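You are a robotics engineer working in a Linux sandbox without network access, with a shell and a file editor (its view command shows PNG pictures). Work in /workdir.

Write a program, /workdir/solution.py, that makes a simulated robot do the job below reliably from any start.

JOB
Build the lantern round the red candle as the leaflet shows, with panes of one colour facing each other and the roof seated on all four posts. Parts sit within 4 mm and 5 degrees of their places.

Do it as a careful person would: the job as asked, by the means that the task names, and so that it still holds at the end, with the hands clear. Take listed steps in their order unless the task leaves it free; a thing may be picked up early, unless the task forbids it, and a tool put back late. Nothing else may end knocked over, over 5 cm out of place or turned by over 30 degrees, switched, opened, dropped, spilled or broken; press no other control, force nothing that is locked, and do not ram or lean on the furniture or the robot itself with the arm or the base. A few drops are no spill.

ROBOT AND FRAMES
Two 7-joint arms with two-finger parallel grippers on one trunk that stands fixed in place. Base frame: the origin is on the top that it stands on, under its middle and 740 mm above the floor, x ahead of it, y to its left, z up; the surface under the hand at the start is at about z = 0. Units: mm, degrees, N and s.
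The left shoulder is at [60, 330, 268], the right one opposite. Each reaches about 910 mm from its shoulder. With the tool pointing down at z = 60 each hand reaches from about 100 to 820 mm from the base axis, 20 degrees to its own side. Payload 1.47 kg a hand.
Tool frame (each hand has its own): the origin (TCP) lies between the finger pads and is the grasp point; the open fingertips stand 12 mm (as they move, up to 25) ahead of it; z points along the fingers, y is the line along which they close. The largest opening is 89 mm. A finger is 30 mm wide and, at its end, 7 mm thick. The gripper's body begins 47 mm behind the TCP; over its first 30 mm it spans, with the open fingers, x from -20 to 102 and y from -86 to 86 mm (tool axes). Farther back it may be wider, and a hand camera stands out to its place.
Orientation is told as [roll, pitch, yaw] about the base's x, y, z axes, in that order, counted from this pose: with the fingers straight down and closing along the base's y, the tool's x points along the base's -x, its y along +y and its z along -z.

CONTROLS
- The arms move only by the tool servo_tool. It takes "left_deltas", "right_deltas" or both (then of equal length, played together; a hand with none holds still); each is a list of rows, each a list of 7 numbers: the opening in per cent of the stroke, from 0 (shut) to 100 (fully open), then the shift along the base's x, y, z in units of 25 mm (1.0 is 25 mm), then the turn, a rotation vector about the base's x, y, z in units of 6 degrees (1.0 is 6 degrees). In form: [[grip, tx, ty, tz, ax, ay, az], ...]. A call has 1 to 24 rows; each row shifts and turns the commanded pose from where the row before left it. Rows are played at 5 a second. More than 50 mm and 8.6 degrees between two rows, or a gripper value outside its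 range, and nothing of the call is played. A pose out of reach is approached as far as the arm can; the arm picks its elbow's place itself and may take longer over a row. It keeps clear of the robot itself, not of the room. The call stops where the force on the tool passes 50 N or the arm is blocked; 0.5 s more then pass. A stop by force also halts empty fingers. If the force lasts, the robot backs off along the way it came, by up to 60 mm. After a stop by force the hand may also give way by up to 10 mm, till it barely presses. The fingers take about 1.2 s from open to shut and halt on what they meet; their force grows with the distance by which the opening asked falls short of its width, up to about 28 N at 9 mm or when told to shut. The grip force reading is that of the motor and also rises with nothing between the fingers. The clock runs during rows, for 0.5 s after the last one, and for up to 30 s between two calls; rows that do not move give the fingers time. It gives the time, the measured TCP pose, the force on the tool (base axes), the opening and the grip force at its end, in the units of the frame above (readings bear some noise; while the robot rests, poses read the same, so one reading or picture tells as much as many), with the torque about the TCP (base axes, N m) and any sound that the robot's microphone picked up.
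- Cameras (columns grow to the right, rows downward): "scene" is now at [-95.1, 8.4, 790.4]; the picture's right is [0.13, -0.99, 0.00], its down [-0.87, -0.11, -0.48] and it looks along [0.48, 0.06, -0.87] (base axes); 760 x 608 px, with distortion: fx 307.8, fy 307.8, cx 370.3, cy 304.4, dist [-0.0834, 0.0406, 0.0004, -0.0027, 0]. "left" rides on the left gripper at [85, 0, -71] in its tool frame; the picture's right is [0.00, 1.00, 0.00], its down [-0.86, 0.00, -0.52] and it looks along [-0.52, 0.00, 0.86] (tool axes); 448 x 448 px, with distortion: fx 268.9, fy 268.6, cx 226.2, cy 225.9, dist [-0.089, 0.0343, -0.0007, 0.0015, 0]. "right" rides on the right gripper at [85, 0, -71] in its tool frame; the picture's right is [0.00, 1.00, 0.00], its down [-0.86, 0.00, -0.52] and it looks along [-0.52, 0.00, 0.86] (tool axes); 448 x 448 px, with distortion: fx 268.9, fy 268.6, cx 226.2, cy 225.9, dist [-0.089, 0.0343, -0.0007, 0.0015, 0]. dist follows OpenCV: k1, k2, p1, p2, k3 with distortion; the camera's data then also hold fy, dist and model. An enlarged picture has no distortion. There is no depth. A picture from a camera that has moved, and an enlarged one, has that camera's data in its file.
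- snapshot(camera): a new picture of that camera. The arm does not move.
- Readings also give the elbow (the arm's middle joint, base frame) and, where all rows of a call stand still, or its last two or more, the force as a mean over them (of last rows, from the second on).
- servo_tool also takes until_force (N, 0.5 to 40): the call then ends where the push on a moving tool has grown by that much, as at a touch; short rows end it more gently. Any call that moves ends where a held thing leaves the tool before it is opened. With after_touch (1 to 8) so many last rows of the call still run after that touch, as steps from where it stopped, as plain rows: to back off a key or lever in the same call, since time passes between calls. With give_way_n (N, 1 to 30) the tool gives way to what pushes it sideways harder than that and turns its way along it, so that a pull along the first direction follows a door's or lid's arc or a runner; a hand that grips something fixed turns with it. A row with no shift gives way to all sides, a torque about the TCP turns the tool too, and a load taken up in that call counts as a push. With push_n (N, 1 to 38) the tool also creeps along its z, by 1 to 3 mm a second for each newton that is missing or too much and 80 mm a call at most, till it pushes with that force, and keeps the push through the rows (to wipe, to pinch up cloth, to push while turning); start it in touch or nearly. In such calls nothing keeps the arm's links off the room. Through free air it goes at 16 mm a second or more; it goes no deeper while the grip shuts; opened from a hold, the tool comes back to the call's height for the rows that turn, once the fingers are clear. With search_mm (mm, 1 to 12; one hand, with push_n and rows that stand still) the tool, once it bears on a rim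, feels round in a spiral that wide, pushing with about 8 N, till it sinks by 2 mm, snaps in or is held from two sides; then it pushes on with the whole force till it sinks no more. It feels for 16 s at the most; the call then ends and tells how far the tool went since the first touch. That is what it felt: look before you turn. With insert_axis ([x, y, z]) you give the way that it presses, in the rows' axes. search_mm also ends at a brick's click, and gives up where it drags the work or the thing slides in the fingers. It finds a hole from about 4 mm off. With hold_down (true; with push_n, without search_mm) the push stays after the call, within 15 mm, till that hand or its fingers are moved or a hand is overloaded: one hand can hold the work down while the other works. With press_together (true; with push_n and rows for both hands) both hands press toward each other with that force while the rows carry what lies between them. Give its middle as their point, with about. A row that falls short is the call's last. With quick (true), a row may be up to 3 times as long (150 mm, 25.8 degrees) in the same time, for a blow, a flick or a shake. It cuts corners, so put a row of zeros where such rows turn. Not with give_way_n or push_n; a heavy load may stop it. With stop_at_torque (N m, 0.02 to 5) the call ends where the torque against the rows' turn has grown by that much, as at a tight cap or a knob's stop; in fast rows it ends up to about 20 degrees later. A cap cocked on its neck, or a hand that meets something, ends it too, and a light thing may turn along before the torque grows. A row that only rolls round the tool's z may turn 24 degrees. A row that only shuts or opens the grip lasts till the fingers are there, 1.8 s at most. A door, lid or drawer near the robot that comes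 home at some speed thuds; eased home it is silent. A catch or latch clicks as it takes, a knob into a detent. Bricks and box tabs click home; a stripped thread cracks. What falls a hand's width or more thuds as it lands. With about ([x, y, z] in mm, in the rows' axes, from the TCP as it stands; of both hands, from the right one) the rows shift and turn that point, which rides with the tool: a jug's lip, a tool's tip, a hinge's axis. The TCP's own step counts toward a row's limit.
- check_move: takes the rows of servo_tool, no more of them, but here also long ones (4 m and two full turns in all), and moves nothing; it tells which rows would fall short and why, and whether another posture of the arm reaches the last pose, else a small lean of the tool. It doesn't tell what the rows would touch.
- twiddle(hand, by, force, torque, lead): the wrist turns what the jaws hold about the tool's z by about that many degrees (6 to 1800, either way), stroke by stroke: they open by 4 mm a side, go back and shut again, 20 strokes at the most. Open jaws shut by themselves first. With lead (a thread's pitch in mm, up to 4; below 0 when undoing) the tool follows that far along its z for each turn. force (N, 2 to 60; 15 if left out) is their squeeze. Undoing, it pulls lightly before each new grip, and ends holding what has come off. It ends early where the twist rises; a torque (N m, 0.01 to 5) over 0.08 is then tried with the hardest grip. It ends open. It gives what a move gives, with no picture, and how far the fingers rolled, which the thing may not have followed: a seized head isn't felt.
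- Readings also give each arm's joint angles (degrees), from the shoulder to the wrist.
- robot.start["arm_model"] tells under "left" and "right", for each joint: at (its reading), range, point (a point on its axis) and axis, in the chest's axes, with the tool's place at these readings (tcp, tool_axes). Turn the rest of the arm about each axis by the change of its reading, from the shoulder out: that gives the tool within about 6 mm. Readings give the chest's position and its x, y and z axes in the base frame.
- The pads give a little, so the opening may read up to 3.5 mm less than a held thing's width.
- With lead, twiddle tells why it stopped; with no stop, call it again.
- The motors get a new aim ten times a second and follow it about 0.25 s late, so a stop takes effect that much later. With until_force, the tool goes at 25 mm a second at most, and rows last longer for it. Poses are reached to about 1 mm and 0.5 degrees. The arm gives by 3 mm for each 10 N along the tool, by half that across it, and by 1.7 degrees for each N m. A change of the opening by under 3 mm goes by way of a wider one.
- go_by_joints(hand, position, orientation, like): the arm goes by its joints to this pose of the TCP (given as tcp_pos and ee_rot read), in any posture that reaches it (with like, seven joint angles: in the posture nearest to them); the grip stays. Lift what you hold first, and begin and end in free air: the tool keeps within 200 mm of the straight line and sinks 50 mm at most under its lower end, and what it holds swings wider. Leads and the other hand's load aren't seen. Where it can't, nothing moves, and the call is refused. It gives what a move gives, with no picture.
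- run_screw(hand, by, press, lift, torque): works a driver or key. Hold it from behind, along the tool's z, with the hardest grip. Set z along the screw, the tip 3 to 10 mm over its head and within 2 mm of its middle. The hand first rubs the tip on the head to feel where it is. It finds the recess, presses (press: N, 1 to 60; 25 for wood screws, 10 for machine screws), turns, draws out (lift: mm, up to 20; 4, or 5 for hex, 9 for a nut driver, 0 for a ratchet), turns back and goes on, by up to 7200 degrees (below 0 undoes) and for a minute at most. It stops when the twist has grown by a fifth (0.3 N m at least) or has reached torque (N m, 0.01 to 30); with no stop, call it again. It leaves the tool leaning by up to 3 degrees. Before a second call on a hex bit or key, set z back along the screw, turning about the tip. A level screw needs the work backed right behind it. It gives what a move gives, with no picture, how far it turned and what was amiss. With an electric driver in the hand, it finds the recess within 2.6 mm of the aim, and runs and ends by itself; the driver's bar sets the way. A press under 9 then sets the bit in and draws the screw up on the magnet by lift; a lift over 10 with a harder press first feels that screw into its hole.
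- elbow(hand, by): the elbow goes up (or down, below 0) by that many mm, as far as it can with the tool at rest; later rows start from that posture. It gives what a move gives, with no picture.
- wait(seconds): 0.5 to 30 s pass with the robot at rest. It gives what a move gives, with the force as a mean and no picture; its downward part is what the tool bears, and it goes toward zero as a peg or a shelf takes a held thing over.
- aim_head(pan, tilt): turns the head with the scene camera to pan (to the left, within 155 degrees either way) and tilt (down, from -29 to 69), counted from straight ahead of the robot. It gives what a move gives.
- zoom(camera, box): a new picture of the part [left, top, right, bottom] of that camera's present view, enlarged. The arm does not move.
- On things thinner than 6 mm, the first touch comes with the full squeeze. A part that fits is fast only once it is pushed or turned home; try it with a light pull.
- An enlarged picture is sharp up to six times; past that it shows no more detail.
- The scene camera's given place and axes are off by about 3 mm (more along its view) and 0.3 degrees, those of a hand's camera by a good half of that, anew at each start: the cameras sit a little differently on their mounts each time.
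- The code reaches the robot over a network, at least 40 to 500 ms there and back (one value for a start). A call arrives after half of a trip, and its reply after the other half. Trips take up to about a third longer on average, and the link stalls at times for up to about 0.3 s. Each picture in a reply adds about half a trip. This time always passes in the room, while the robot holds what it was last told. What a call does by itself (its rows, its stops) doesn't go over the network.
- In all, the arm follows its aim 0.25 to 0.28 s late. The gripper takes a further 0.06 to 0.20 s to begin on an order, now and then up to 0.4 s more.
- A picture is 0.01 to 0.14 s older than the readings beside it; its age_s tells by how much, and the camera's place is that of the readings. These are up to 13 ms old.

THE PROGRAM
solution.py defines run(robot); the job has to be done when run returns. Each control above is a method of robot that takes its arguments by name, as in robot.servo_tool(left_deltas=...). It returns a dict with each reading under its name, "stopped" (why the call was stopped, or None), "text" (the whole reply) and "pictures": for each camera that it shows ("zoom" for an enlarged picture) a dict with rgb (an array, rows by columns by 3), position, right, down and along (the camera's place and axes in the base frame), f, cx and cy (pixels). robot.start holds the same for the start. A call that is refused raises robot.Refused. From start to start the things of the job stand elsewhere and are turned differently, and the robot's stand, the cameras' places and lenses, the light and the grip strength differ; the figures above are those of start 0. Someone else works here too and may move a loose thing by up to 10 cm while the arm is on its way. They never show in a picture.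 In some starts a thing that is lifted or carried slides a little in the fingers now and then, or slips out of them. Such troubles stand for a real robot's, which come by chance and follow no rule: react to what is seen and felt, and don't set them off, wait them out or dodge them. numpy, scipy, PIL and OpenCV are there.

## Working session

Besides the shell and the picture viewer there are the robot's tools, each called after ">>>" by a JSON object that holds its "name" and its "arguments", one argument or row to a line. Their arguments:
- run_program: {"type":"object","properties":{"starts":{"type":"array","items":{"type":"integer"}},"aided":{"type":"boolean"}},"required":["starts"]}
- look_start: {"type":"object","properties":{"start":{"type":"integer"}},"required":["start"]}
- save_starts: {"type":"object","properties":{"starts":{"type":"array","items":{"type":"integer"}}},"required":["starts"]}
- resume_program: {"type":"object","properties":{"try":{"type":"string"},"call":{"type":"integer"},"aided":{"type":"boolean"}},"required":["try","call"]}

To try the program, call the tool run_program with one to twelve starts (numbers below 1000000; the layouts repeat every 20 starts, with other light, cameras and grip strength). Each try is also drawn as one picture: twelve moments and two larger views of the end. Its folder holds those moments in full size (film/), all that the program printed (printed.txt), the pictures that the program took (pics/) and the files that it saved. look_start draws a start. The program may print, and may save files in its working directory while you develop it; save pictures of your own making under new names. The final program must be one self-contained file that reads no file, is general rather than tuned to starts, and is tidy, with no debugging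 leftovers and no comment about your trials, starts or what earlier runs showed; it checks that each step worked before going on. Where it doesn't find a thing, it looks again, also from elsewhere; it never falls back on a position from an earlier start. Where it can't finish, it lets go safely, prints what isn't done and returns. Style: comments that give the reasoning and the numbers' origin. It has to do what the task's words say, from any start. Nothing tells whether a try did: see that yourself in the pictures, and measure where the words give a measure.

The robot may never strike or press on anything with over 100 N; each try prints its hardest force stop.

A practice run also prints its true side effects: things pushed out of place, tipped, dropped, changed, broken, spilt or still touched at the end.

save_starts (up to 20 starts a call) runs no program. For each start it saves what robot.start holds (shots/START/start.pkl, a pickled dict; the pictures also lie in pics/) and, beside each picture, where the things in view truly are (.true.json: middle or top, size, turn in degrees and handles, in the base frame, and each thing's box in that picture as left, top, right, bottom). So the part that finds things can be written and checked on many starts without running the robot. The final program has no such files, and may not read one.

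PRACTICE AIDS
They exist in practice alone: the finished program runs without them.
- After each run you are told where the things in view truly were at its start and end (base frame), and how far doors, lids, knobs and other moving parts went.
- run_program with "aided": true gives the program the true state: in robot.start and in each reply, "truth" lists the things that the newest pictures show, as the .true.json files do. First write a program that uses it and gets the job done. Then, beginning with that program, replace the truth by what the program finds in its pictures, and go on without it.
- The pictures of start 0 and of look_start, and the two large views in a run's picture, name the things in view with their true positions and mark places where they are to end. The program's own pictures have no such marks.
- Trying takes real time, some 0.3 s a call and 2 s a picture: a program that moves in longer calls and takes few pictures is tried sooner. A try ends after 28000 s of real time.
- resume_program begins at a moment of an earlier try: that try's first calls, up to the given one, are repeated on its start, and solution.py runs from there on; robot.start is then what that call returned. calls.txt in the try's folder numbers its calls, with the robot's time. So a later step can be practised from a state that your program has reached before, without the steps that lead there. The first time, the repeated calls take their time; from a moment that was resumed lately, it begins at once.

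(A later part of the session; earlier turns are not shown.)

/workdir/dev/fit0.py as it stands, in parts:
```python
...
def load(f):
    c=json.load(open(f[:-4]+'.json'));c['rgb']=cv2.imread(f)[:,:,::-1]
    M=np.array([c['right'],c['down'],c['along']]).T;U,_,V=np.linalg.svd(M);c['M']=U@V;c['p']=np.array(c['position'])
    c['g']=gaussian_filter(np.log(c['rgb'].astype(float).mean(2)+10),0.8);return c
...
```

```bash
cd /workdir; cat dev/hooks.py; wc -l runs/039_start117/log.txt; grep -n "Trouble\|STOP\|>> install\|>> thread" runs/039_start117/log.txt | cut -c1-140
```

```text
# ======== dev hooks ========
import traceback as _tb, sys as _sys, pickle as _pk
np.set_printoptions(precision=2, suppress=True, linewidth=200)
_ELB = []; _STATES = {}
_G = {'t': 0, 'n': 0, 'truth': None}
def _log(*a): print('[%3d %5.0f]' % (_G['n'], _G['t']), *a)
class _Spy:
    def __init__(s, r): s.r = r; s.start = r.start; s.Refused = r.Refused
    def __getattr__(s, name):
        f = getattr(s.r, name)
        def g(**k):
            r = f(**k); _G['n'] += 1; _G['t'] = r.get('t', _G['t']); _G['truth'] = r.get('truth')
            for p in r.get('pictures', {}).values(): _G['p'] = _G.get('p', 0) + 1; p['index'] = _G['p']
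            if name == 'check_move' and 'fall short' in r['text']: _log('  chk', r['text'][:170].replace('hand would fall short', '').replace('(1 is at the shoulder)', ''))
            if r.get('stopped') and 'as much as was asked' not in r['stopped']: _log('STOP', r['stopped'][:120])
            if name == 'servo_tool': _G['text'] = r['text']
            if name in ('servo_tool', 'elbow'): _ELB.append((_G['n'], name, 'left' if 'left_deltas' in k or k.get('hand') == 'left' else 'right', {q: r[q] for q in r if q.endswith(('_elbow', 'angles', 'tcp_pos', 'ee_rot'))}))
            if name == 'elbow': _log('ELBOW', k['hand'])
            for l in r.get('text', '').split('\n'):
                if 'sound' in l or 'heard' in l or 'thud' in l: _log('SOUND', l)
            return r
        return g
_fit0 = fit
_FITS = []
_vi = View.__init__
def _view_init(s, picture, mount=np.eye(4), blockers=(), white=None):
    _vi(s, picture, mount, blockers, white); s.rec = (picture.get('index'), mount, [tuple(b) for b in blockers], s.white)
View.__init__ = _view_init
_NM = {**NAMES}
def fit(shape, guess, views, spread, blockers=()):
    r = _fit0(shape, guess, views, spread, blockers)
    who = _sys._getframe(1).f_code.co_name
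    _FITS.append((_G['n'], who, _NM.get(shape), guess, [v.rec for v in views], spread, [tuple(b) for b in blockers], tuple(r)))
    _log('  fit', who, _NM.get(shape, '?'), 's%.2f n%d' % (r.support, r.count), 'd', unstep(inv(guess) @ r.pose), 'at', at(r.pose).round(1), '%.1f' % yaw_of(r.pose))
    try:
        ims = []
        for v in views:
            im = np.ascontiguousarray(v.rgb.clip(0, 255).astype(np.uint8)[:, :, ::-1]); e = Edges(shape, r.pose, v, blockers, np.zeros(6))
            if e.count:
                off, _, cl = e.nearest(1.2)
                for p, o, c, s in zip(e.pixel, off, cl, e.scale):
                    cv2.circle(im, tuple(int(round(x)) for x in p), 1, (0, 255, 0) if abs(o) < .7 + .12 * s and c > .25 else (255, 0, 255), -1)
            ims.append(cv2.resize(im, (448 * im.shape[1] // im.shape[0], 448)))
        _G['k'] = _G.get('k', 0) + 1
        cv2.imwrite('fit_%03d_%03d_%s_%s.jpg' % (_G['n'], _G['k'], who, _NM.get(shape, 'x').replace(' ', '')), np.hstack(ims), [cv2.IMWRITE_JPEG_QUALITY, 80])
    except Exception: _tb.print_exc()
    return r
_cal0 = calibrate
def calibrate(s, f):
    r = _cal0(s, f); _log('CAL', len(s), unstep(r[0]), at(r[1]), '%.2f misfit %.1f' % (yaw_of(r[1]), r[2])); return r
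_miss0 = Search.missed
def _missed(s, o): _log('  miss', o, 'z %.2f' % _sys._getframe(1).f_locals['reached'][2], 'aim', _sys._getframe(1).f_locals['offset']); _miss0(s, o)
Search.missed = _missed
def _wrap(cls, name, after=None):
    if not hasattr(cls, name): return
    f = getattr(cls, name)
    def g(s, *a, **k):
        if after is None: _log('>>', name, *[x for x in a if isinstance(x, (str, int))])
        r = f(s, *a, **k)
        if after: after(s, r, *a, **k)
        return r
    setattr(cls, name, g)
for _n in ('fetch_loose','fetch_post','fetch_pane','install','inspect','back_off','stow','hand_over','find_stray','park','scout','drag','straighten'): _wrap(Builder, _n)
_wrap(Builder, 'enter', lambda s, r, arm, tip, hole, *a, **k: _log('  enter', r, apply(inv(hole) @ arm.part(), tip), 'F', arm.force))
_wrap(Builder, 'check_hold', lambda s, r, arm, *a, **k: _log('  hold', unstep(arm.hold @ pose(yaw=-90 * round(yaw_of(arm.hold) / 90))), 'w', arm.width))
_wrap(Builder, 'plan', lambda s, r, *a, **k: _log('  plan', r.arm.side, 'cost %.0f' % r.cost, [(at(l[0].pose).round(), round(l[0].yaw), 'tilt %.0f' % tilt_of(l[0].pose)) for l in r.legs]))
_wrap(Builder, 'wick_sign', lambda s, r, *a, **k: _log('  wick', r))
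_wrap(Builder, 'scout', lambda s, r, sh, *a, **k: _log('  scouted %.2f' % r.support, None if r.pose is None else (middle_of(sh, r.pose), tilt_of(r.pose))))
_wrap(Builder, 'is_seated', lambda s, r, *a, **k: _log('  seated', r))
_wrap(Arm, 'weigh', lambda s, r: _log('  weigh %.2f' % r, _NM.get(s.shape)))
_pl = Arm.play
def _play(s, rows, *a, **k):
    p0 = at(s.pose); r = _pl(s, rows, *a, **k)
    if 'push_n' in k: _log('  dragged', p0, at(s.pose) - p0, 'F', s.force, 'tilt %.0f' % tilt_of(s.pose), r)
    return r
Arm.play = _play
_ft = Arm.feel_to
def _feel(s, position, *a, **k):
    r = _ft(s, position, *a, **k)
    if _sys._getframe(1).f_code.co_name in ('pat', 'touch_down', 'grasp', 'back_off'): _log('  feel', _sys._getframe(1).f_code.co_name, r, 'lowest %.2f' % s.lowest(), 'off', at(s.pose) - position, 'F', s.force)
    return r
Arm.feel_to = _feel
_wrap(Builder, 'read_panes', lambda s, r, *a, **k: _log('  panes', r))
_wrap(Builder, 'set_down', lambda s, r, arm, goal, **k: _log('  set_down', r, apply(inv(goal), arm.tip()) + Z * LENGTH[arm.shape], 'F', arm.force))
_wrap(Builder, 'feel_rim', lambda s, r, arm, *a, **k: _log('  felt', at(arm.hold)))
_mv = Arm.move
def _move(s, *g, **k):
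    try: return _mv(s, *g, **k)
    except Slipped: _log('  SLIP at', at(s.pose), 'w', s.width); raise
    except Trouble:
        last = g[-1].pose if isinstance(g[-1], Stop) else g[-1]
        _log('  SHORT', at(s.pose), at(last), repr(_G['text'][-300:])); raise
Arm.move = _move
_lg = Builder.let_go
def _letgo(s, arm, *a, **k):
    if arm.shape: _log('  let go', _NM[arm.shape], 'top at', at(arm.part()), 'on foot', at(inv(s.foot) @ arm.part()), 'tilt %.1f' % tilt_of(arm.part()), 'F', arm.force)
    return _lg(s, arm, *a, **k)
Builder.let_go = _letgo
_SH = {v: k for k, v in _NM.items()}
def _enc(x):
    if isinstance(x, Shape): return ('SHAPE', _NM[x])
    if isinstance(x, dict): return {_enc(k): _enc(v) for k, v in x.items()}
    if isinstance(x, (list, tuple, set)): return type(x)(_enc(v) for v in x)
    return x
def _dec(x):
    if isinstance(x, tuple) and len(x) == 2 and isinstance(x[0], str) and x[0] == 'SHAPE': return _SH[x[1]]
    if isinstance(x, dict): return {_dec(k): _dec(v) for k, v in x.items()}
    if isinstance(x, (list, tuple, set)): return type(x)(_dec(v) for v in x)
    return x
_BK = ('where', 'stale', 'far', 'stock', 'placed', 'surveyed', 'colours', 'lost')
_AK = ('opening', 'yaw', 'aim', 'shape', 'hold', 'held_width', 'free_width', 'white', 'camera', 'mount', 'calibrated')
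_adv = Builder.advance
def _advance(s):
    import copy
    _STATES[_G['n']] = copy.deepcopy(({k: _enc(getattr(s, k)) for k in _BK}, [{k: _enc(getattr(a, k)) for k in _AK} for a in s.arms], [a in s.busy for a in s.arms]))
    _log('@state'); return _adv(s)
Builder.advance = _advance
def _restore(s, state):
    b, arms, busy = state
    for k, v in b.items(): setattr(s, k, _dec(v))
    for a, d in zip(s.arms, arms):
        for k, v in d.items(): setattr(a, k, _dec(v))
    s.busy = {a for a, f in zip(s.arms, busy) if f}
_run0 = run
def run(robot):
    import io, contextlib
    buf = io.StringIO()
    try:
        with contextlib.redirect_stdout(buf):
            try: _run0(_Spy(robot))
            except Exception: print(_tb.format_exc()[-900:])
            _log('END')
    finally:
        _pk.dump(_FITS, open('fits.pkl', 'wb')); _pk.dump(_ELB, open('elb.pkl', 'wb')); _pk.dump(_STATES, open('states.pkl', 'wb'))
        open('log.txt', 'w').write(buf.getvalue())
        L = buf.getvalue().split('\n')
        print('\n'.join([l[:150] for l in L if (not l.startswith('[') or any(w in l for w in ('SOUND', 'END')))][-8:]))
944 runs/039_start117/log.txt
87:[114   141] >> install
125:[156   217] >> install
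159:[191   279] >> install
200:[242   359] >> install
276:[337   479] >> install
324:[381   557] >> install
388:[447   663] >> install
469:Trouble: the pane doesn't go into its place.
472:[511   752] >> install
580:[567   835] STOP stopped in row 1 (left hand): the force on the tool passed its limit at 50 N (the readings are from after the stop); th
582:Trouble: the left arm met something.
```

```bash
cd /workdir; sed -n 380,600p runs/039_start117/log.txt | grep -v "chk" | cut -c1-190
```

```text
[437   638]   fit <genexpr> pane block s0.99 n164 d [-0.23  0.92  0.   -0.    0.   -0.07] at [ 386.3 -177.7    0. ] 113.3
[437   638]   fit <genexpr> pane block s0.99 n164 d [-0.23  0.93  0.   -0.    0.   -0.07] at [ 386.3 -177.7    0. ] 113.3
[439   642]   fit <genexpr> pane block s0.99 n164 d [-0.18 -0.07 -0.   -0.    0.    0.01] at [ 386.5 -177.9   -0. ] 113.4
[439   642]   fit <genexpr> pane block s0.99 n164 d [-0.18 -0.07 -0.   -0.    0.    0.01] at [ 386.5 -177.9   -0. ] 113.4
[440   646]   feel grasp False lowest 117.51 off [-0.84 -1.09 -0.33] F [-0.2 -0.1  0.2]
[441   648]   feel grasp False lowest 111.91 off [-0.    0.39  0.83] F [-0.3  0.6  0.6]
[444   655]   weigh 0.88 pane
[444   655] @state
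[447   663] >> install
[448   663]   fit check_hold pane s0.79 n153 d [ 2.68  0.18 -3.08  0.45 -0.1   0.2 ] at [106.9 190.2 304.6] -23.8
[448   663]   fit check_hold pane s0.77 n153 d [-0.06  0.19 -0.68  0.43  0.28  0.22] at [107.9 189.7 306. ] -23.8
[448   663]   fit check_hold pane s0.72 n151 d [ 2.56  0.14 -0.71  0.47 -2.85  0.14] at [103.1 191.8 307.9] -23.8
[448   663]   hold [ -2.81  -0.18 -14.65  -0.42  15.     0.26] w 3.0
[449   663]   fit <genexpr> foot s0.96 n215 d [-0.82  0.52 -0.   -0.    0.   -0.09] at [ 80.9 148.4  -0. ] 66.1
[449   663]   fit <genexpr> foot s0.96 n215 d [-0.83  0.52 -0.   -0.    0.   -0.09] at [ 80.9 148.4  -0. ] 66.1
[451   667]   feel touch_down True lowest 188.34 off [ 0.9  -0.9  43.77] F [ 4.6 -4.7 -0.1]
[452   668]   feel touch_down True lowest 187.54 off [ 0.5  -0.3  42.54] F [ 3.8 -3.5 -1.4]
[453   670]   feel touch_down True lowest 187.04 off [ 0.3   0.4  42.04] F [ 3.6 -4.8 -3. ]
[454   673]   felt [ -9.74  -0.77 -42.84]
[456   673]   fit check_hold pane s0.67 n109 d [ 4.4  -1.31  0.29 -1.59 -3.17  0.45] at [104.6 191.3 288.7] -22.5
[456   673]   fit check_hold pane s0.64 n109 d [ 2.33 -1.3   0.13 -1.65 -3.16  0.47] at [106.3 190.6 287.6] -22.5
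[456   673]   fit check_hold pane s0.53 n109 d [ 2.7  -1.02  0.38 -1.59 -3.11  0.31] at [ 99.5 193.8 289.6] -22.7
[456   673]   hold [-13.92   0.52 -41.43   1.22  18.17   0.49] w 3.1
[457   673]   fit <genexpr> foot s0.99 n204 d [-0.07 -0.06  0.   -0.    0.    0.01] at [ 80.9 148.3   0. ] 66.1
[457   673]   fit <genexpr> foot s0.99 n204 d [-0.07 -0.06  0.   -0.    0.    0.01] at [ 80.9 148.3   0. ] 66.1
[458   673]   fit <genexpr> post s0.92 n106 d [-0.07 -0.33  0.04  0.06 -0.1  -0.26] at [144.5 173.  158. ] 155.8
[458   673]   fit <genexpr> post s0.92 n106 d [-0.07 -0.33  0.05  0.07 -0.11 -0.24] at [144.5 173.  158. ] 155.9
[459   673]   fit <genexpr> post s0.88 n45 d [-0.18 -0.46 -0.    0.02 -0.11 -0.2 ] at [ 56.2 212.  158. ] -114.1
[459   673]   fit <genexpr> post s0.87 n45 d [-0.18 -0.5  -0.02  0.25 -0.12 -0.17] at [ 56.1 212.  158. ] -114.1
[463   683]   enter False [ 0.16 -5.19  3.98] F [ 1.8 -8.4  2.4]
[466   688]   feel touch_down True lowest 178.85 off [-0.3  -0.9  33.78] F [ 0.6 -1.3 -0.3]
[467   690]   feel touch_down True lowest 178.30 off [-0.5   0.1  33.15] F [ 0.5 -1.6 -2.1]
[468   691]   feel touch_down True lowest 175.00 off [ 1.3  0.3 30. ] F [ 2.3 -1.4 -0.7]
[469   694]   felt [-19.26   1.03 -57.56]
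[471   694]   fit check_hold pane s0.59 n120 d [ 2.1  -0.78  0.01  0.05 -1.5   1.07] at [101.  190.1 284.8] -22.9
[471   694]   fit check_hold pane s0.58 n118 d [ 1.1  -0.71  0.04  0.05 -0.75  1.05] at [103.6 189.1 283.5] -22.9
[471   694]   fit check_hold pane s0.40 n164 d [ 2.    1.63 -0.6  -0.27 -0.07 -0.09] at [ 98.4 193.9 285.5] -24.1
[471   694]   fit check_hold pane s0.42 n164 d [ 2.91  1.59  0.06 -0.27 -0.76 -0.14] at [ 98.9 193.7 284.8] -24.0
[471   694]   fit check_hold pane s0.42 n165 d [ 1.45  1.58 -0.54 -0.25 -0.43 -0.21] at [101.  192.8 283. ] -24.1
[471   694]   fit check_hold pane s0.35 n164 d [ 3.26  1.61  0.02 -0.25 -2.28 -0.14] at [ 95.7 195.2 286. ] -24.0
[471   694]   fit check_hold pane s0.69 n109 d [ 3.45 -0.62 -0.15  0.54 -1.46  1.12] at [106.2 188.  285. ] -23.0
[471   694]   fit check_hold pane s0.68 n102 d [ 2.71 -0.53  0.03  0.47 -1.53  1.14] at [109.  186.8 283.8] -22.9
[471   694]   fit check_hold pane s0.62 n121 d [ 3.1  -0.73 -0.6   0.22 -3.79  1.12] at [102.4 189.5 285.8] -23.0
[471   694]   hold [-26.48   1.61 -54.9    0.91  23.62   1.68] w 3.0
[472   694]   fit <genexpr> foot s1.00 n116 d [-0.4  -0.43  0.   -0.    0.   -0.02] at [ 81.2 147.8   0. ] 66.1
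[472   694]   fit <genexpr> foot s1.00 n116 d [-0.4  -0.43  0.   -0.    0.   -0.02] at [ 81.2 147.8   0. ] 66.1
[473   694]   fit <genexpr> post s0.91 n85 d [ 0.05 -0.34  0.03  0.1  -0.26 -0.34] at [144.6 172.5 158. ] 155.7
[473   694]   fit <genexpr> post s0.96 n85 d [-0.05 -0.34  0.12  0.11 -0.44 -0.31] at [144.7 172.5 158.1] 155.8
[474   694]   fit <genexpr> post s0.97 n72 d [-0.23 -0.44 -0.16 -0.24 -0.09 -0.03] at [ 56.4 211.5 157.8] -113.9
[474   694]   fit <genexpr> post s0.98 n72 d [-0.23 -0.42 -0.17 -0.66 -0.08 -0.05] at [ 56.5 211.5 157.8] -114.0
[479   706]   enter False [ 3.76 -4.46  4.86] F [ 3.4 -4.3  1.4]
[482   714]   feel touch_down True lowest 158.98 off [ 0.2  -0.5  14.02] F [ 0.7 -0.9 -0.7]
[483   716]   felt [-26.87   1.62 -55.8 ]
[485   716]   fit check_hold pane s0.63 n111 d [ 2.56  0.1   0.16  0.35 -0.73  0.34] at [101.5 191.2 284.1] -23.6
[485   716]   fit check_hold pane s0.64 n111 d [ 1.26  0.19  0.32  0.31 -0.86  0.31] at [103.6 190.3 282.7] -23.6
[485   716]   fit check_hold pane s0.62 n111 d [ 3.37  0.01  0.25  0.39 -0.97  0.33] at [ 98.9 192.4 285.8] -23.6
[485   716]   fit check_hold pane s0.52 n113 d [ 2.66  0.04 -0.31  0.33 -0.28  0.5 ] at [ 97.6 193.  283.5] -23.4
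[485   716]   fit check_hold pane s0.62 n111 d [ 2.85  0.09  0.23  0.32 -0.79  0.36] at [101.2 191.4 282.4] -23.5
[485   716]   fit check_hold pane s0.46 n166 d [ 0.77 -0.06  0.02  0.3  -0.68  0.79] at [ 92.6 195.2 285.6] -23.1
[485   716]   fit check_hold pane s0.76 n94 d [ 3.21  0.24  0.14  0.02 -2.54  0.31] at [106.  189.2 284.7] -23.6
[485   716]   fit check_hold pane s0.71 n92 d [ 1.92  0.32  0.11  0.04 -1.65  0.26] at [108.2 188.2 282.9] -23.7
[485   716]   fit check_hold pane s0.65 n106 d [ 2.09  0.14 -0.07  0.33 -0.37  0.36] at [101.6 191.1 286. ] -23.6
[485   716]   hold [-33.47   1.28 -52.19   0.99  30.16   1.98] w 3.0
[486   716]   fit <genexpr> foot s0.98 n104 d [ 0.24  0.43  0.    0.    0.   -0.  ] at [ 80.9 148.2   0. ] 66.1
[486   716]   fit <genexpr> foot s0.98 n104 d [ 0.24  0.43  0.    0.    0.   -0.  ] at [ 80.9 148.2   0. ] 66.1
[487   716]   fit <genexpr> post s0.93 n29 d [-0.02 -0.39  0.04  0.02 -0.   -0.09] at [144.4 172.9 158. ] 156.0
[487   716]   fit <genexpr> post s0.93 n29 d [-0.02 -0.39  0.04  0.1  -0.03 -0.07] at [144.4 172.9 158. ] 156.0
[488   716]   fit <genexpr> post s0.99 n68 d [-0.23 -0.4  -0.15 -0.26 -0.08 -0.04] at [ 56.2 211.9 157.8] -114.0
[488   716]   fit <genexpr> post s0.99 n68 d [-0.23 -0.33 -0.15 -0.93 -0.08 -0.02] at [ 56.3 211.8 157.9] -113.9
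[493   728]   enter False [ 3.54 -3.82  5.8 ] F [ 3.  -3.4 -0.3]
[496   735]   feel touch_down True lowest 159.36 off [ 0.5  -0.6  14.49] F [ 0.9 -1.4 -0.6]
[497   737]   felt [-34.15   1.29 -53.37]
[499   737]   fit check_hold pane s0.61 n93 d [ 4.54 -0.03 -0.99  0.42  0.15 -0.01] at [102.7 190.6 284.7] -23.9
[499   737]   fit check_hold pane s0.64 n90 d [ 2.69  0.05 -0.07  0.41 -0.37 -0.03] at [104.1 189.9 283.6] -23.9
[499   737]   fit check_hold pane s0.52 n102 d [ 4.12 -0.07 -1.24  0.39  0.44  0.13] at [ 99.1 192.2 286.5] -23.8
[499   737]   fit check_hold pane s0.47 n121 d [ 0.11 -0.    0.21  0.37  0.    0.27] at [ 94.7 194.3 285.8] -23.6
[499   737]   fit check_hold pane s0.53 n108 d [ 4.17 -0.04 -0.88  0.4   0.24  0.05] at [101.4 191.2 282.5] -23.8
[499   737]   fit check_hold pane s0.43 n178 d [-1.19 -0.1   0.93  0.31 -0.99  0.5 ] at [ 90.4 196.2 288.7] -23.4
[499   737]   fit check_hold pane s0.67 n86 d [ 1.76  0.1   0.47  0.4  -0.56 -0.06] at [104.1 189.9 286.6] -24.0
[499   737]   fit check_hold pane s0.66 n84 d [ 0.01  0.19  1.14  0.36 -1.04 -0.08] at [105.6 189.2 285.2] -24.0
[499   737]   fit check_hold pane s0.65 n90 d [ 2.41  0.01  0.39  0.45 -0.72 -0.04] at [101.5 191.  288.6] -24.0
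[499   737]   hold [-38.98   1.12 -49.49   0.65  34.71   2.02] w 2.6
[500   737]   fit <genexpr> foot s1.00 n79 d [-0.01 -0.25 -0.    0.    0.    0.05] at [ 81.1 148.1  -0. ] 66.1
[500   737]   fit <genexpr> foot s1.00 n79 d [-0.01 -0.25  0.    0.    0.    0.05] at [ 81.1 148.1   0. ] 66.1
[501   737]   fit <genexpr> post s0.00 n0 d [0. 0. 0. 0. 0. 0.] at [144.4 172.5 158. ] 156.1
[501   737]   fit <genexpr> post s0.00 n0 d [0. 0. 0. 0. 0. 0.] at [144.4 172.5 158. ] 156.1
[502   737]   fit <genexpr> post s0.99 n64 d [-0.25 -0.34 -0.06 -0.24 -0.1  -0.14] at [ 56.4 211.7 157.9] -114.0
[502   737]   fit <genexpr> post s0.99 n64 d [-0.25 -0.29 -0.07 -0.83 -0.09 -0.13] at [ 56.5 211.7 157.9] -114.0
[506   747]   enter False [ 3.59 -4.04  6.79] F [ 2.  -3.5  1.4]
Trouble: the pane doesn't go into its place.
[507   749] >> back_off
[509   750] @state
[511   752] >> install
[512   752]   fit check_hold pane s0.63 n76 d [ 0.48 -0.54  0.12  0.39 -0.16 -0.07] at [100.6 191.6 305.6] -24.2
[512   752]   fit check_hold pane s0.66 n72 d [ 0.19 -0.46  0.26  0.42 -0.02 -0.07] at [103.3 190.3 303.5] -24.2
[512   752]   fit check_hold pane s0.63 n78 d [ 3.38 -0.65 -1.76  0.42  0.93 -0.1 ] at [100.2 191.7 306. ] -24.2
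[512   752]   fit check_hold pane s0.52 n84 d [ 1.76 -0.71 -0.35  0.46 -0.03 -0.15] at [ 97.7 192.8 304.9] -24.3
[512   752]   fit check_hold pane s0.58 n80 d [ 0.81 -0.61  0.34  0.43 -0.37 -0.13] at [ 99.9 191.8 303.4] -24.3
[512   752]   fit check_hold pane s0.50 n90 d [ 1.28 -0.78 -0.03  0.44 -0.38 -0.16] at [ 94.3 194.4 307.6] -24.3
[512   752]   fit check_hold pane s0.62 n68 d [ 0.93 -0.38  0.17  0.24 -0.11 -0.01] at [105.  189.6 306.2] -24.1
[512   752]   fit check_hold pane s0.65 n64 d [ 2.45 -0.31 -0.49 -0.    0.13  0.01] at [109.4 187.6 303.3] -24.1
[512   752]   fit check_hold pane s0.61 n74 d [ 0.32 -0.45  0.16  0.31  0.02  0.01] at [101.4 191.2 308.4] -24.1
[512   752]   fit check_hold pane s0.55 n105 d [-2.54 -0.84 -0.05 -1.51  1.86 -0.24] at [ 89.8 196.4 305.9] -24.2
[512   752]   fit check_hold pane s0.52 n93 d [ 1.19 -0.78  0.14  0.45 -0.47 -0.23] at [ 96.2 193.5 303.3] -24.4
[512   752]   fit check_hold pane s0.63 n156 d [-2.53 -0.92 -0.06 -1.31  2.59 -0.31] at [ 86.8 197.8 308.2] -24.3
[512   752]   fit check_hold pane s0.68 n66 d [ 0.19 -0.2   1.34 -0.14 -1.07  0.05] at [108.1 188.2 308. ] -24.1
[512   752]   fit check_hold pane s0.65 n62 d [-0.35 -0.15  0.18 -0.11  0.06  0.05] at [110.7 187.  304.5] -24.1
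[512   752]   fit check_hold pane s0.68 n66 d [ 2.75 -0.29 -0.74 -0.11  0.17  0.06] at [107.7 188.4 308.6] -24.1
[512   752]   hold [-44.72   1.31 -42.47   0.93  43.78   1.99] w 2.8
[513   752]   fit <genexpr> foot s1.00 n48 d [-0.17 -0.27 -0.   -0.    0.   -0.04] at [ 81.3 147.8  -0. ] 66.1
[513   752]   fit <genexpr> foot s1.00 n48 d [-0.17 -0.28 -0.   -0.    0.   -0.05] at [ 81.3 147.8  -0. ] 66.1
[515   758]   feel touch_down True lowest 183.08 off [ 0.2  -0.6  38.21] F [-0.4 -0.4 -1.9]
[516   759]   feel touch_down True lowest 183.97 off [-0.1   0.   38.78] F [ 1.5 -1.4 -1.8]
[517   761]   feel touch_down True lowest 179.93 off [ 0.1  -0.3  35.07] F [ 2.3 -1.6 -1.3]
[518   763]   felt [-59.79   1.26 -58.41]
[520   763]   fit check_hold pane s0.59 n67 d [ 0.88 -0.11  0.11  0.12 -0.11 -0.03] at [100.1 193.2 285.3] -23.5
[520   763]   fit check_hold pane s0.65 n69 d [-1.55 -0.03  0.76  0.17 -0.18 -0.05] at [100.5 193.  283.2] -23.5
[520   763]   fit check_hold pane s0.61 n73 d [ 0.78 -0.18  0.59  0.05 -0.5  -0.06] at [ 97.4 194.4 288.5] -23.5
[520   763]   fit check_hold pane s0.64 n73 d [ 4.72 -0.34 -1.49  0.15  0.66 -0.08] at [ 98.2 194.  283.4] -23.5
[520   763]   fit check_hold pane s0.63 n72 d [ 1.63 -0.24  0.33  0.18 -0.29 -0.07] at [ 98.1 194.  282.6] -23.5
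[520   763]   fit check_hold pane s0.50 n81 d [ 2.06 -0.43 -0.97 -0.09  0.37 -0.14] at [ 93.1 196.2 286.8] -23.6
[520   763]   fit check_hold pane s0.64 n65 d [ 0.    0.11  0.22 -0.   -0.05 -0.01] at [104.6 191.2 285.8] -23.5
[520   763]   fit check_hold pane s0.64 n63 d [-0.31  0.16  0.23 -0.1  -0.1  -0.07] at [107.  190.1 283. ] -23.5
[520   763]   fit check_hold pane s0.63 n72 d [-0.76  0.04  1.56  0.14 -0.77 -0.01] at [101.2 192.7 289.8] -23.5
[520   763]   fit check_hold pane s0.55 n104 d [ 0.63 -0.57 -0.83 -0.87  0.72 -0.22] at [ 89.1 197.9 284.7] -23.6
[520   763]   fit check_hold pane s0.48 n83 d [ 0.61 -0.48 -0.15 -0.09  0.   -0.21] at [ 91.8 196.7 282.6] -23.7
[520   763]   fit check_hold pane s0.55 n109 d [-0.41 -0.62  0.25 -0.87 -0.11 -0.19] at [ 85.6 199.5 288.6] -23.6
[520   763]   fit check_hold pane s0.67 n78 d [-1.52  0.3   1.08 -0.33 -0.51 -0.04] at [108.4 189.6 287.2] -23.5
[520   763]   fit check_hold pane s0.64 n75 d [-1.92  0.36  1.36 -0.32 -0.56 -0.04] at [110.6 188.5 284.7] -23.5
[520   763]   fit check_hold pane s0.73 n83 d [-1.88  0.25  2.36 -0.32 -1.01 -0.01] at [105.3 191.  291.2] -23.5
[520   763]   hold [-60.31   1.07 -49.54   1.36  52.8    1.8 ] w 2.5
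[521   763]   fit <genexpr> foot s0.00 n0 d [ 0. -0.  0.  0.  0.  0.] at [ 81.3 147.8   0. ] 66.1
[521   763]   fit <genexpr> foot s0.00 n0 d [ 0. -0.  0.  0.  0.  0.] at [ 81.3 147.8   0. ] 66.1
[522   763]   fit <genexpr> post s0.00 n0 d [ 0. -0.  0.  0.  0.  0.] at [144.6 172.2 158. ] 156.1
[522   763]   fit <genexpr> post s0.00 n0 d [ 0. -0.  0.  0.  0.  0.] at [144.6 172.2 158. ] 156.1
[523   763]   fit <genexpr> post s0.98 n50 d [-0.32 -0.9   0.02 -0.24 -0.04 -0.05] at [ 56.2 211.8 158. ] -114.0
[523   763]   fit <genexpr> post s0.98 n50 d [-0.32 -0.92 -0.04 -0.76 -0.1  -0.04] at [ 56.1 211.8 158. ] -114.0
[527   773]   enter False [ 2.   -2.19  3.01] F [ 1.8 -3.9 -0.1]
[530   782]   feel touch_down True lowest 147.16 off [-0.2  -0.5   2.31] F [ 1.3 -1.  -0.8]
[531   784]   felt [-51.71   0.98 -42.94]
[533   784]   fit check_hold pane s0.63 n121 d [ 1.22 -1.   -1.19 -0.66  0.8   0.14] at [100.3 191.5 284.5] -23.8
[533   784]   fit check_hold pane s0.66 n118 d [ 1.11 -0.95 -0.61 -0.66  0.34  0.14] at [102.4 190.6 281.8] -23.8
[533   784]   fit check_hold pane s0.56 n92 d [-0.11 -1.03  0.57 -0.67 -0.27  0.16] at [ 96.9 193.1 289.4] -23.8
[533   784]   fit check_hold pane s0.57 n95 d [ 0.01 -1.18 -0.04 -0.82  0.05  0.08] at [ 94.9 193.9 286. ] -23.8
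[533   784]   fit check_hold pane s0.63 n127 d [-0.53 -1.12  0.91 -0.81 -0.42  0.07] at [ 96.7 193.1 283.8] -23.9
[533   784]   fit check_hold pane s0.62 n134 d [ 0.19 -1.21 -0.18 -0.81  0.2   0.06] at [ 92.9 194.9 289. ] -23.9
[533   784]   fit check_hold pane s0.70 n108 d [ 1.53 -0.78  0.61 -0.49 -0.46  0.24] at [104.9 189.6 286.3] -23.8
[533   784]   fit check_hold pane s0.72 n108 d [ 1.18 -0.73  2.08 -0.49 -1.17  0.25] at [106.7 188.8 284.6] -23.8
[533   784]   fit check_hold pane s0.68 n114 d [ 1.62 -0.82  0.52 -0.49 -0.66  0.23] at [102.7 190.5 289.4] -23.8
[533   784]   hold [-54.91   1.7  -37.59   1.99  57.26   1.74] w 2.8
[534   784]   fit <genexpr> foot s0.00 n0 d [ 0. -0.  0.  0.  0.  0.] at [ 81.3 147.8   0. ] 66.1
[534   784]   fit <genexpr> foot s0.00 n0 d [ 0. -0.  0.  0.  0.  0.] at [ 81.3 147.8   0. ] 66.1
[535   784]   fit <genexpr> post s0.00 n0 d [ 0. -0.  0.  0.  0.  0.] at [144.6 172.2 158. ] 156.1
[535   784]   fit <genexpr> post s0.00 n0 d [ 0. -0.  0.  0.  0.  0.] at [144.6 172.2 158. ] 156.1
[536   784]   fit <genexpr> post s1.00 n22 d [-0.09 -0.6   0.   -0.01 -0.03 -0.04] at [ 56.3 211.5 158. ] -114.0
[536   784]   fit <genexpr> post s1.00 n22 d [-0.09 -0.65 -0.04  0.03 -0.12  0.03] at [ 56.3 211.5 158. ] -113.9
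[540   794]   enter False [ 4.1  -0.3   9.01] F [ 5.4 -1.6  3.1]
[543   801]   feel touch_down True lowest 161.77 off [-0.2  -0.4  16.85] F [-0.3  0.2 -0.6]
[544   803]   felt [-58.07   1.75 -39.65]
[546   803]   fit check_hold pane s0.55 n162 d [-0.48 -0.42  2.13 -0.15 -1.12  0.19] at [ 99.5 191.9 288.3] -23.8
[546   803]   fit check_hold pane s0.57 n152 d [ 0.29 -0.39  0.14 -0.15  0.07  0.19] at [102.2 190.7 283. ] -23.8
[546   803]   fit check_hold pane s0.57 n170 d [-0.08 -0.46  0.65 -0.16 -0.16  0.18] at [ 97.9 192.6 290.2] -23.8
[546   803]   fit check_hold pane s0.61 n170 d [-0.01 -0.64  0.07 -0.34  0.04  0.1 ] at [ 95.4 193.7 286.5] -23.8
[546   803]   fit check_hold pane s0.58 n164 d [ 0.33 -0.6  -0.44 -0.33  0.16  0.11] at [ 97.7 192.7 282.6] -23.8
[546   803]   fit check_hold pane s0.60 n180 d [ 0.42 -0.68 -0.57 -0.33  0.38  0.1 ] at [ 93.8 194.4 289.2] -23.8
[546   803]   fit check_hold pane s0.66 n152 d [ 1.75 -0.2   2.43  0.04 -1.14  0.26] at [105.9 189.1 288.8] -23.8
[546   803]   fit check_hold pane s0.60 n140 d [ 1.75 -0.15  0.85  0.04 -0.35  0.28] at [108.  188.2 283.9] -23.8
[546   803]   fit check_hold pane s0.67 n162 d [ 2.85 -0.22  4.44  0.04 -2.58  0.27] at [104.7 189.6 294.2] -23.8
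[546   803]   hold [-59.41   1.84 -32.79   2.15  62.4    1.96] w 2.8
[547   803]   fit <genexpr> foot s0.00 n0 d [ 0. -0.  0.  0.  0.  0.] at [ 81.3 147.8   0. ] 66.1
[547   803]   fit <genexpr> foot s0.00 n0 d [ 0. -0.  0.  0.  0.  0.] at [ 81.3 147.8   0. ] 66.1
[548   803]   fit <genexpr> post s0.00 n0 d [ 0. -0.  0.  0.  0.  0.] at [144.6 172.2 158. ] 156.1
[548   803]   fit <genexpr> post s0.00 n0 d [ 0. -0.  0.  0.  0.  0.] at [144.6 172.2 158. ] 156.1
[549   803]   fit <genexpr> post s0.00 n0 d [ 0. -0.  0.  0.  0. -0.] at [ 56.9 211.1 158. ] -113.9
[549   803]   fit <genexpr> post s0.00 n0 d [ 0. -0.  0.  0.  0. -0.] at [ 56.9 211.1 158. ] -113.9
[555   816]   enter False [-0.1  -0.36  7.  ] F [ 7.2 -3.6  2.7]
[558   824]   feel touch_down True lowest 149.68 off [-1.2  -0.4   4.68] F [ 1.1 -0.1 -0.5]
[559   826]   felt [-52.04   1.73 -28.91]
[561   826]   fit check_hold pane s0.54 n164 d [-0.01 -0.75  0.71 -0.35 -0.27  0.62] at [ 99.7 192.  286.4] -23.3
[561   826]   fit check_hold pane s0.54 n156 d [ 0.04 -0.72  0.06 -0.37 -0.12  0.62] at [101.4 191.2 282.2] -23.3
[561   826]   fit check_hold pane s0.56 n174 d [ 0.23 -0.78  0.37 -0.38  0.08  0.62] at [ 98.2 192.7 289.6] -23.3
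[561   826]   fit check_hold pane s0.49 n120 d [-0.18 -0.99  0.08 -0.53  0.04  0.52] at [ 95.8 193.7 286. ] -23.4
[561   826]   fit check_hold pane s0.49 n116 d [-0.14 -0.95  0.03 -0.48  0.07  0.5 ] at [ 97.5 192.9 282.4] -23.4
[561   826]   fit check_hold pane s0.57 n180 d [-0.13 -1.03  0.11 -0.57 -0.04  0.54] at [ 94.1 194.4 289.5] -23.3
[561   826]   fit check_hold pane s0.63 n116 d [ 3.68 -0.45  2.51  0.3  -1.85  0.68] at [106.7 189.  288.5] -23.3
[561   826]   fit check_hold pane s0.62 n150 d [ 2.32 -0.45  2.76 -0.09 -1.54  0.72] at [107.2 188.8 285.1] -23.3
[561   826]   fit check_hold pane s0.54 n164 d [ 1.11 -0.52  2.69 -0.11 -1.82  0.71] at [102.7 190.8 292. ] -23.3
[561   826]   fit check_hold pane s0.50 n124 d [ 0.1  -1.21  0.15 -0.69 -0.15  0.41] at [ 92.2 195.2 286.6] -23.4
[561   826]   fit check_hold pane s0.51 n116 d [-0.17 -1.18  0.09 -0.66  0.11  0.4 ] at [ 93.7 194.6 283. ] -23.4
[561   826]   fit check_hold pane s0.58 n189 d [ 0.23 -1.25 -0.06 -0.79 -0.04  0.43] at [ 90.6 195.9 289.9] -23.4
[561   826]   fit check_hold pane s0.64 n154 d [ 1.34 -0.26  1.92  0.12 -0.29  0.75] at [108.3 188.3 288.1] -23.3
[561   826]   fit check_hold pane s0.61 n112 d [ 0.4  -0.23  1.26  0.18 -0.69  0.73] at [109.2 187.9 283.8] -23.3
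[561   826]   fit check_hold pane s0.91 n34 d [ 2.07  0.22  0.15  0.19 -0.76  0.08] at [107.7 189.1 290. ] -24.0
[561   826]   hold [-52.11   1.42 -19.39   2.19  71.15   2.03] w 2.9
[562   826]   fit <genexpr> foot s0.00 n0 d [ 0. -0.  0.  0.  0.  0.] at [ 81.3 147.8   0. ] 66.1
[562   826]   fit <genexpr> foot s0.00 n0 d [ 0. -0.  0.  0.  0.  0.] at [ 81.3 147.8   0. ] 66.1
[563   826]   fit <genexpr> post s0.00 n0 d [ 0. -0.  0.  0.  0.  0.] at [144.6 172.2 158. ] 156.1
[563   826]   fit <genexpr> post s0.00 n0 d [ 0. -0.  0.  0.  0.  0.] at [144.6 172.2 158. ] 156.1
[564   826]   fit <genexpr> post s0.00 n0 d [ 0. -0.  0.  0.  0. -0.] at [ 56.9 211.1 158. ] -113.9
[564   826]   fit <genexpr> post s0.00 n0 d [ 0. -0.  0.  0.  0. -0.] at [ 56.9 211.1 158. ] -113.9
[567   835] STOP stopped in row 1 (left hand): the force on the tool passed its limit at 50 N (the readings are from after the stop); the
[567   835]   SHORT [ 90.5 196.5 345.9] [ 88.9  198.   343.77] '0, 0.0], [0.0, 0.0, 1.0]]\nhead pan, tilt: [-7.0, 66.5]\nhardest press of base, trunk or arm so far: 35 N\nstops so far: 1, th
Trouble: the left arm met something.
[567   835] >> back_off
[569   836] @state
[569   836] >> stow
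[573   846]   fit check_hold pane s0.65 n17 d [-0.4  -1.17  0.03 -0.17  0.06 -0.4 ] at [178.3 -90.4  93. ] -88.4
[573   846]   fit check_hold pane s0.56 n58 d [-0.69 -2.32  0.91 -0.2   0.18  1.18] at [177.1 -93.3  93.9] -86.8
[573   846]   fit check_hold pane s0.68 n19 d [-0.17 -1.19 -0.01 -0.17 -0.   -0.41] at [178.3 -86.6  92.2] -88.4
[573   846]   fit check_hold pane s0.66 n60 d [ 0.02 -2.52  0.72 -0.33  0.11  1.02] at [176.9 -89.2  89.8] -87.1
[573   846]   fit check_hold pane s0.64 n58 d [ 0.04 -2.51  2.59 -0.3  -1.54  1.09] at [177.  -91.2  91.1] -86.9
[573   846]   fit check_hold pane s0.64 n62 d [ 0.01 -2.63  0.51 -0.36  0.7   1.11] at [176.8 -85.6  88.7] -87.0
[573   846]   fit check_hold pane s0.94 n55 d [ 0.91 -2.02  0.11  0.02 -0.33  1.25] at [177.5 -90.6  98.2] -86.6
[573   846]   fit check_hold pane s0.80 n15 d [ 0.67 -0.84  0.06  0.03 -0.25 -0.29] at [178.7 -94.5  99. ] -88.1
[573   846]   fit check_hold pane s0.87 n58 d [ 0.36 -2.05 -0.09 -0.02  0.01  1.24] at [177.4 -86.9  96.7] -86.6
[573   846]   hold [-53.48   3.39 -14.7    3.08  75.46   3.06] w 3.1
[576   856]   feel touch_down True lowest -10.48 off [0.4  0.2  2.52] F [0.2 0.4 0.3]
[576   856]   let go pane top at [180.24 -89.85  40.3 ] on foot [-177.12 -186.81   40.3 ] tilt 86.0 F [0.2 0.4 0.3]
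[578   860] @state
[578   860] >> find_stray amber
[578   860] >> scout 210 amber
```

```bash
cd /workdir; grep -n "plan" runs/039_start117/log.txt | cut -c1-260; python3 - <<'E'
import pickle, numpy as np
np.set_printoptions(precision=1, suppress=True, linewidth=200)
for n,name,side,r in pickle.load(open('runs/039_start117/elb.pkl','rb')):
    if 444<=n<=468 or 378<=n<=395: print(n,name[:5],side,r['left_tcp_pos'],r['left_ee_rot'],r['left_joint angles'],r['left_elbow'])
E
ls runs/039_start117/film; ls runs/039_start117/fit_44[89]* runs/039_start117/fit_45[67]*
```

```text
79:[102   109]   plan left cost 107 [(array([ 218., -121.,  144.]), 23, 'tilt 15'), (array([ 239., -112.,   62.]), 23, 'tilt 15'), (array([ 83., 146.,  78.]), 126, 'tilt 15')]
118:[143   186]   plan right cost 47 [(array([335.,  15., 227.]), -56, 'tilt 0'), (array([335.,  15., 142.]), -56, 'tilt 0'), (array([105.,  85., 142.]), -204, 'tilt 0')]
152:[178   250]   plan right cost 289 [(array([291.,  82., 224.]), -237, 'tilt 15'), (array([303.,  64., 142.]), -237, 'tilt 15'), (array([143., 171., 142.]), -114, 'tilt 15')]
192:[226   327]   plan left cost 434 [(array([275., 107., 227.]), 124, 'tilt 0'), (array([275., 107., 142.]), 124, 'tilt 0'), (array([ 18., 124., 142.]), 246, 'tilt 0')]
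263:[313   416]   plan left cost 1106 [(array([229., 174., 224.]), 304, 'tilt 15'), (array([242., 156., 141.]), 304, 'tilt 15'), (array([ 56., 208., 142.]), 66, 'tilt 15')]
315:[368   526]   plan right cost 257 [(array([ 413., -238.,  222.]), -157, 'tilt 0'), (array([ 413., -238.,  137.]), -157, 'tilt 0'), (array([ 61., 105., 153.]), -204, 'tilt 0')]
379:[434   632]   plan left cost 786 [(array([ 337., -127.,  221.]), 23, 'tilt 15'), (array([ 358., -118.,  139.]), 23, 'tilt 15'), (array([104., 191., 155.]), 156, 'tilt 15')]
625:[629   938]   plan left cost 618 [(array([185., -72., 165.]), 90, 'tilt 0'), (array([185., -72.,  80.]), 90, 'tilt 0'), (array([310.,  40., 380.]), 90, 'tilt 45')]
747:[808  1236]   plan left cost 545 [(array([236., -90.,  96.]), 182, 'tilt 2'), (array([236., -93.,  11.]), 182, 'tilt 2'), (array([310.,  40., 380.]), 270, 'tilt 45')]
865:[991  1546]   plan left cost 558 [(array([178., -78.,  96.]), 89, 'tilt 2'), (array([181., -78.,  11.]), 89, 'tilt 2'), (array([310.,  40., 380.]), 270, 'tilt 45')]
927:[1096  1723]   plan left cost 544 [(array([199., -40.,  96.]), 179, 'tilt 1'), (array([198., -42.,  11.]), 179, 'tilt 1'), (array([310.,  40., 380.]), 270, 'tilt 45')]
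380 servo right [328.5, 450.8, 390.1] [0.0, 0.2, 84.0] [-11.7, -34.2, -8.3, 120.5, -4.4, 93.5, -114.8] [-61.6, 315.3, 541.0]
381 servo right [328.5, 450.8, 390.1] [0.0, 0.2, 84.0] [-11.6, -34.2, -8.3, 120.5, -4.4, 93.5, -114.8] [-61.6, 315.3, 541.0]
384 servo right [328.5, 450.8, 390.1] [0.0, 0.2, 84.0] [-11.6, -34.2, -8.3, 120.5, -4.4, 93.5, -114.8] [-61.6, 315.3, 541.0]
385 servo right [328.5, 450.8, 390.1] [0.0, 0.2, 84.0] [-11.6, -34.2, -8.3, 120.5, -4.4, 93.5, -114.8] [-61.6, 315.3, 541.0]
386 servo right [328.5, 450.8, 390.1] [0.0, 0.2, 84.0] [-11.6, -34.2, -8.3, 120.5, -4.5, 93.5, -114.8] [-61.6, 315.3, 541.0]
392 servo right [328.5, 450.7, 390.1] [0.0, 0.2, 84.0] [-11.6, -34.2, -8.3, 120.5, -4.4, 93.5, -114.8] [-61.6, 315.3, 541.0]
393 servo right [328.5, 450.8, 390.1] [0.0, 0.2, 84.0] [-11.6, -34.2, -8.3, 120.5, -4.4, 93.5, -114.8] [-61.6, 315.3, 541.0]
394 servo right [328.5, 450.8, 390.1] [0.0, 0.2, 84.0] [-11.6, -34.2, -8.3, 120.5, -4.4, 93.5, -114.8] [-61.6, 315.3, 541.0]
395 servo right [328.5, 450.8, 390.1] [0.0, 0.2, 84.0] [-11.6, -34.2, -8.3, 120.5, -4.4, 93.5, -114.8] [-61.6, 315.3, 541.0]
446 servo left [154.5, 131.9, 316.6] [0.1, -15.0, 130.3] [19.5, -45.1, 27.2, 133.0, 16.2, 103.6, -10.9] [-113.6, 366.8, 508.9]
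447 servo left [107.5, 189.8, 319.5] [0.4, -13.7, 155.9] [15.8, -63.5, 20.0, 141.2, 19.7, 114.0, 4.7] [-178.5, 377.3, 442.7]
450 servo left [104.4, 194.3, 323.0] [0.6, -14.4, 156.3] [15.8, -63.7, 19.1, 140.7, 19.3, 115.4, 4.9] [-177.4, 378.8, 441.3]
451 servo left [105.3, 193.4, 324.1] [1.0, -13.8, 156.5] [15.6, -64.0, 18.9, 140.7, 19.5, 115.1, 5.0] [-176.2, 378.5, 439.0]
452 servo left [105.8, 193.1, 323.3] [1.2, -13.8, 156.7] [15.6, -64.1, 18.8, 141.0, 19.6, 115.0, 5.1] [-176.2, 378.5, 439.0]
453 servo left [106.1, 193.5, 322.8] [1.2, -13.8, 156.7] [15.6, -64.2, 18.7, 141.1, 19.6, 114.9, 5.1] [-179.8, 378.4, 439.6]
454 servo left [101.1, 194.2, 332.2] [1.0, -12.9, 156.6] [16.0, -64.8, 18.4, 139.6, 19.4, 116.3, 5.6] [-181.4, 380.0, 434.8]
460 servo left [89.0, 195.5, 336.5] [-1.1, -12.7, 155.8] [17.1, -66.1, 19.7, 138.5, 19.0, 118.2, 6.3] [-182.9, 385.0, 431.5]
461 servo left [88.4, 196.4, 334.5] [-0.9, -13.0, 155.8] [17.1, -66.2, 19.6, 138.9, 19.1, 118.3, 6.3] [-182.9, 385.0, 431.5]
462 servo left [87.0, 198.0, 328.6] [-0.7, -13.7, 155.9] [17.3, -66.6, 19.6, 140.2, 19.4, 118.1, 6.2] [-182.8, 386.6, 430.3]
463 servo left [87.6, 196.1, 328.6] [0.0, -13.4, 156.2] [17.1, -66.8, 19.3, 140.3, 19.9, 117.8, 6.4] [-186.2, 389.1, 426.3]
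464 servo left [86.7, 196.7, 343.2] [0.0, -13.3, 156.0] [17.0, -65.6, 18.6, 137.5, 19.2, 119.4, 6.6] [-181.0, 386.1, 432.5]
465 servo left [102.4, 198.4, 348.2] [-2.1, -18.6, 155.8] [16.0, -57.9, 19.5, 134.4, 16.6, 120.2, 5.5] [-158.2, 374.2, 464.3]
466 servo left [102.1, 197.5, 342.8] [-2.0, -18.5, 155.8] [16.1, -58.5, 19.8, 135.5, 16.9, 119.5, 5.6] [-160.2, 373.0, 463.5]
467 servo left [101.6, 197.6, 342.1] [-1.7, -18.3, 155.8] [16.2, -58.7, 19.6, 135.8, 17.1, 119.3, 5.5] [-158.2, 374.9, 465.0]
468 servo left [102.9, 197.9, 338.8] [-1.8, -18.3, 155.9] [16.2, -58.9, 19.7, 136.4, 17.1, 118.9, 5.5] [-158.2, 374.9, 465.0]
00_0s.png
01_44s.png
02_103s.png
03_168s.png
04_272s.png
05_428s.png
06_663s.png
07_825s.png
08_1017s.png
09_1228s.png
10_1462s.png
11_1790s.png
runs/039_start117/fit_448_153_check_hold_pane.jpg
runs/039_start117/fit_448_154_check_hold_pane.jpg
runs/039_start117/fit_448_155_check_hold_pane.jpg
runs/039_start117/fit_449_156_<genexpr>_foot.jpg
runs/039_start117/fit_449_157_<genexpr>_foot.jpg
runs/039_start117/fit_456_158_check_hold_pane.jpg
runs/039_start117/fit_456_159_check_hold_pane.jpg
runs/039_start117/fit_456_160_check_hold_pane.jpg
runs/039_start117/fit_457_161_<genexpr>_foot.jpg
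runs/039_start117/fit_457_162_<genexpr>_foot.jpg
```

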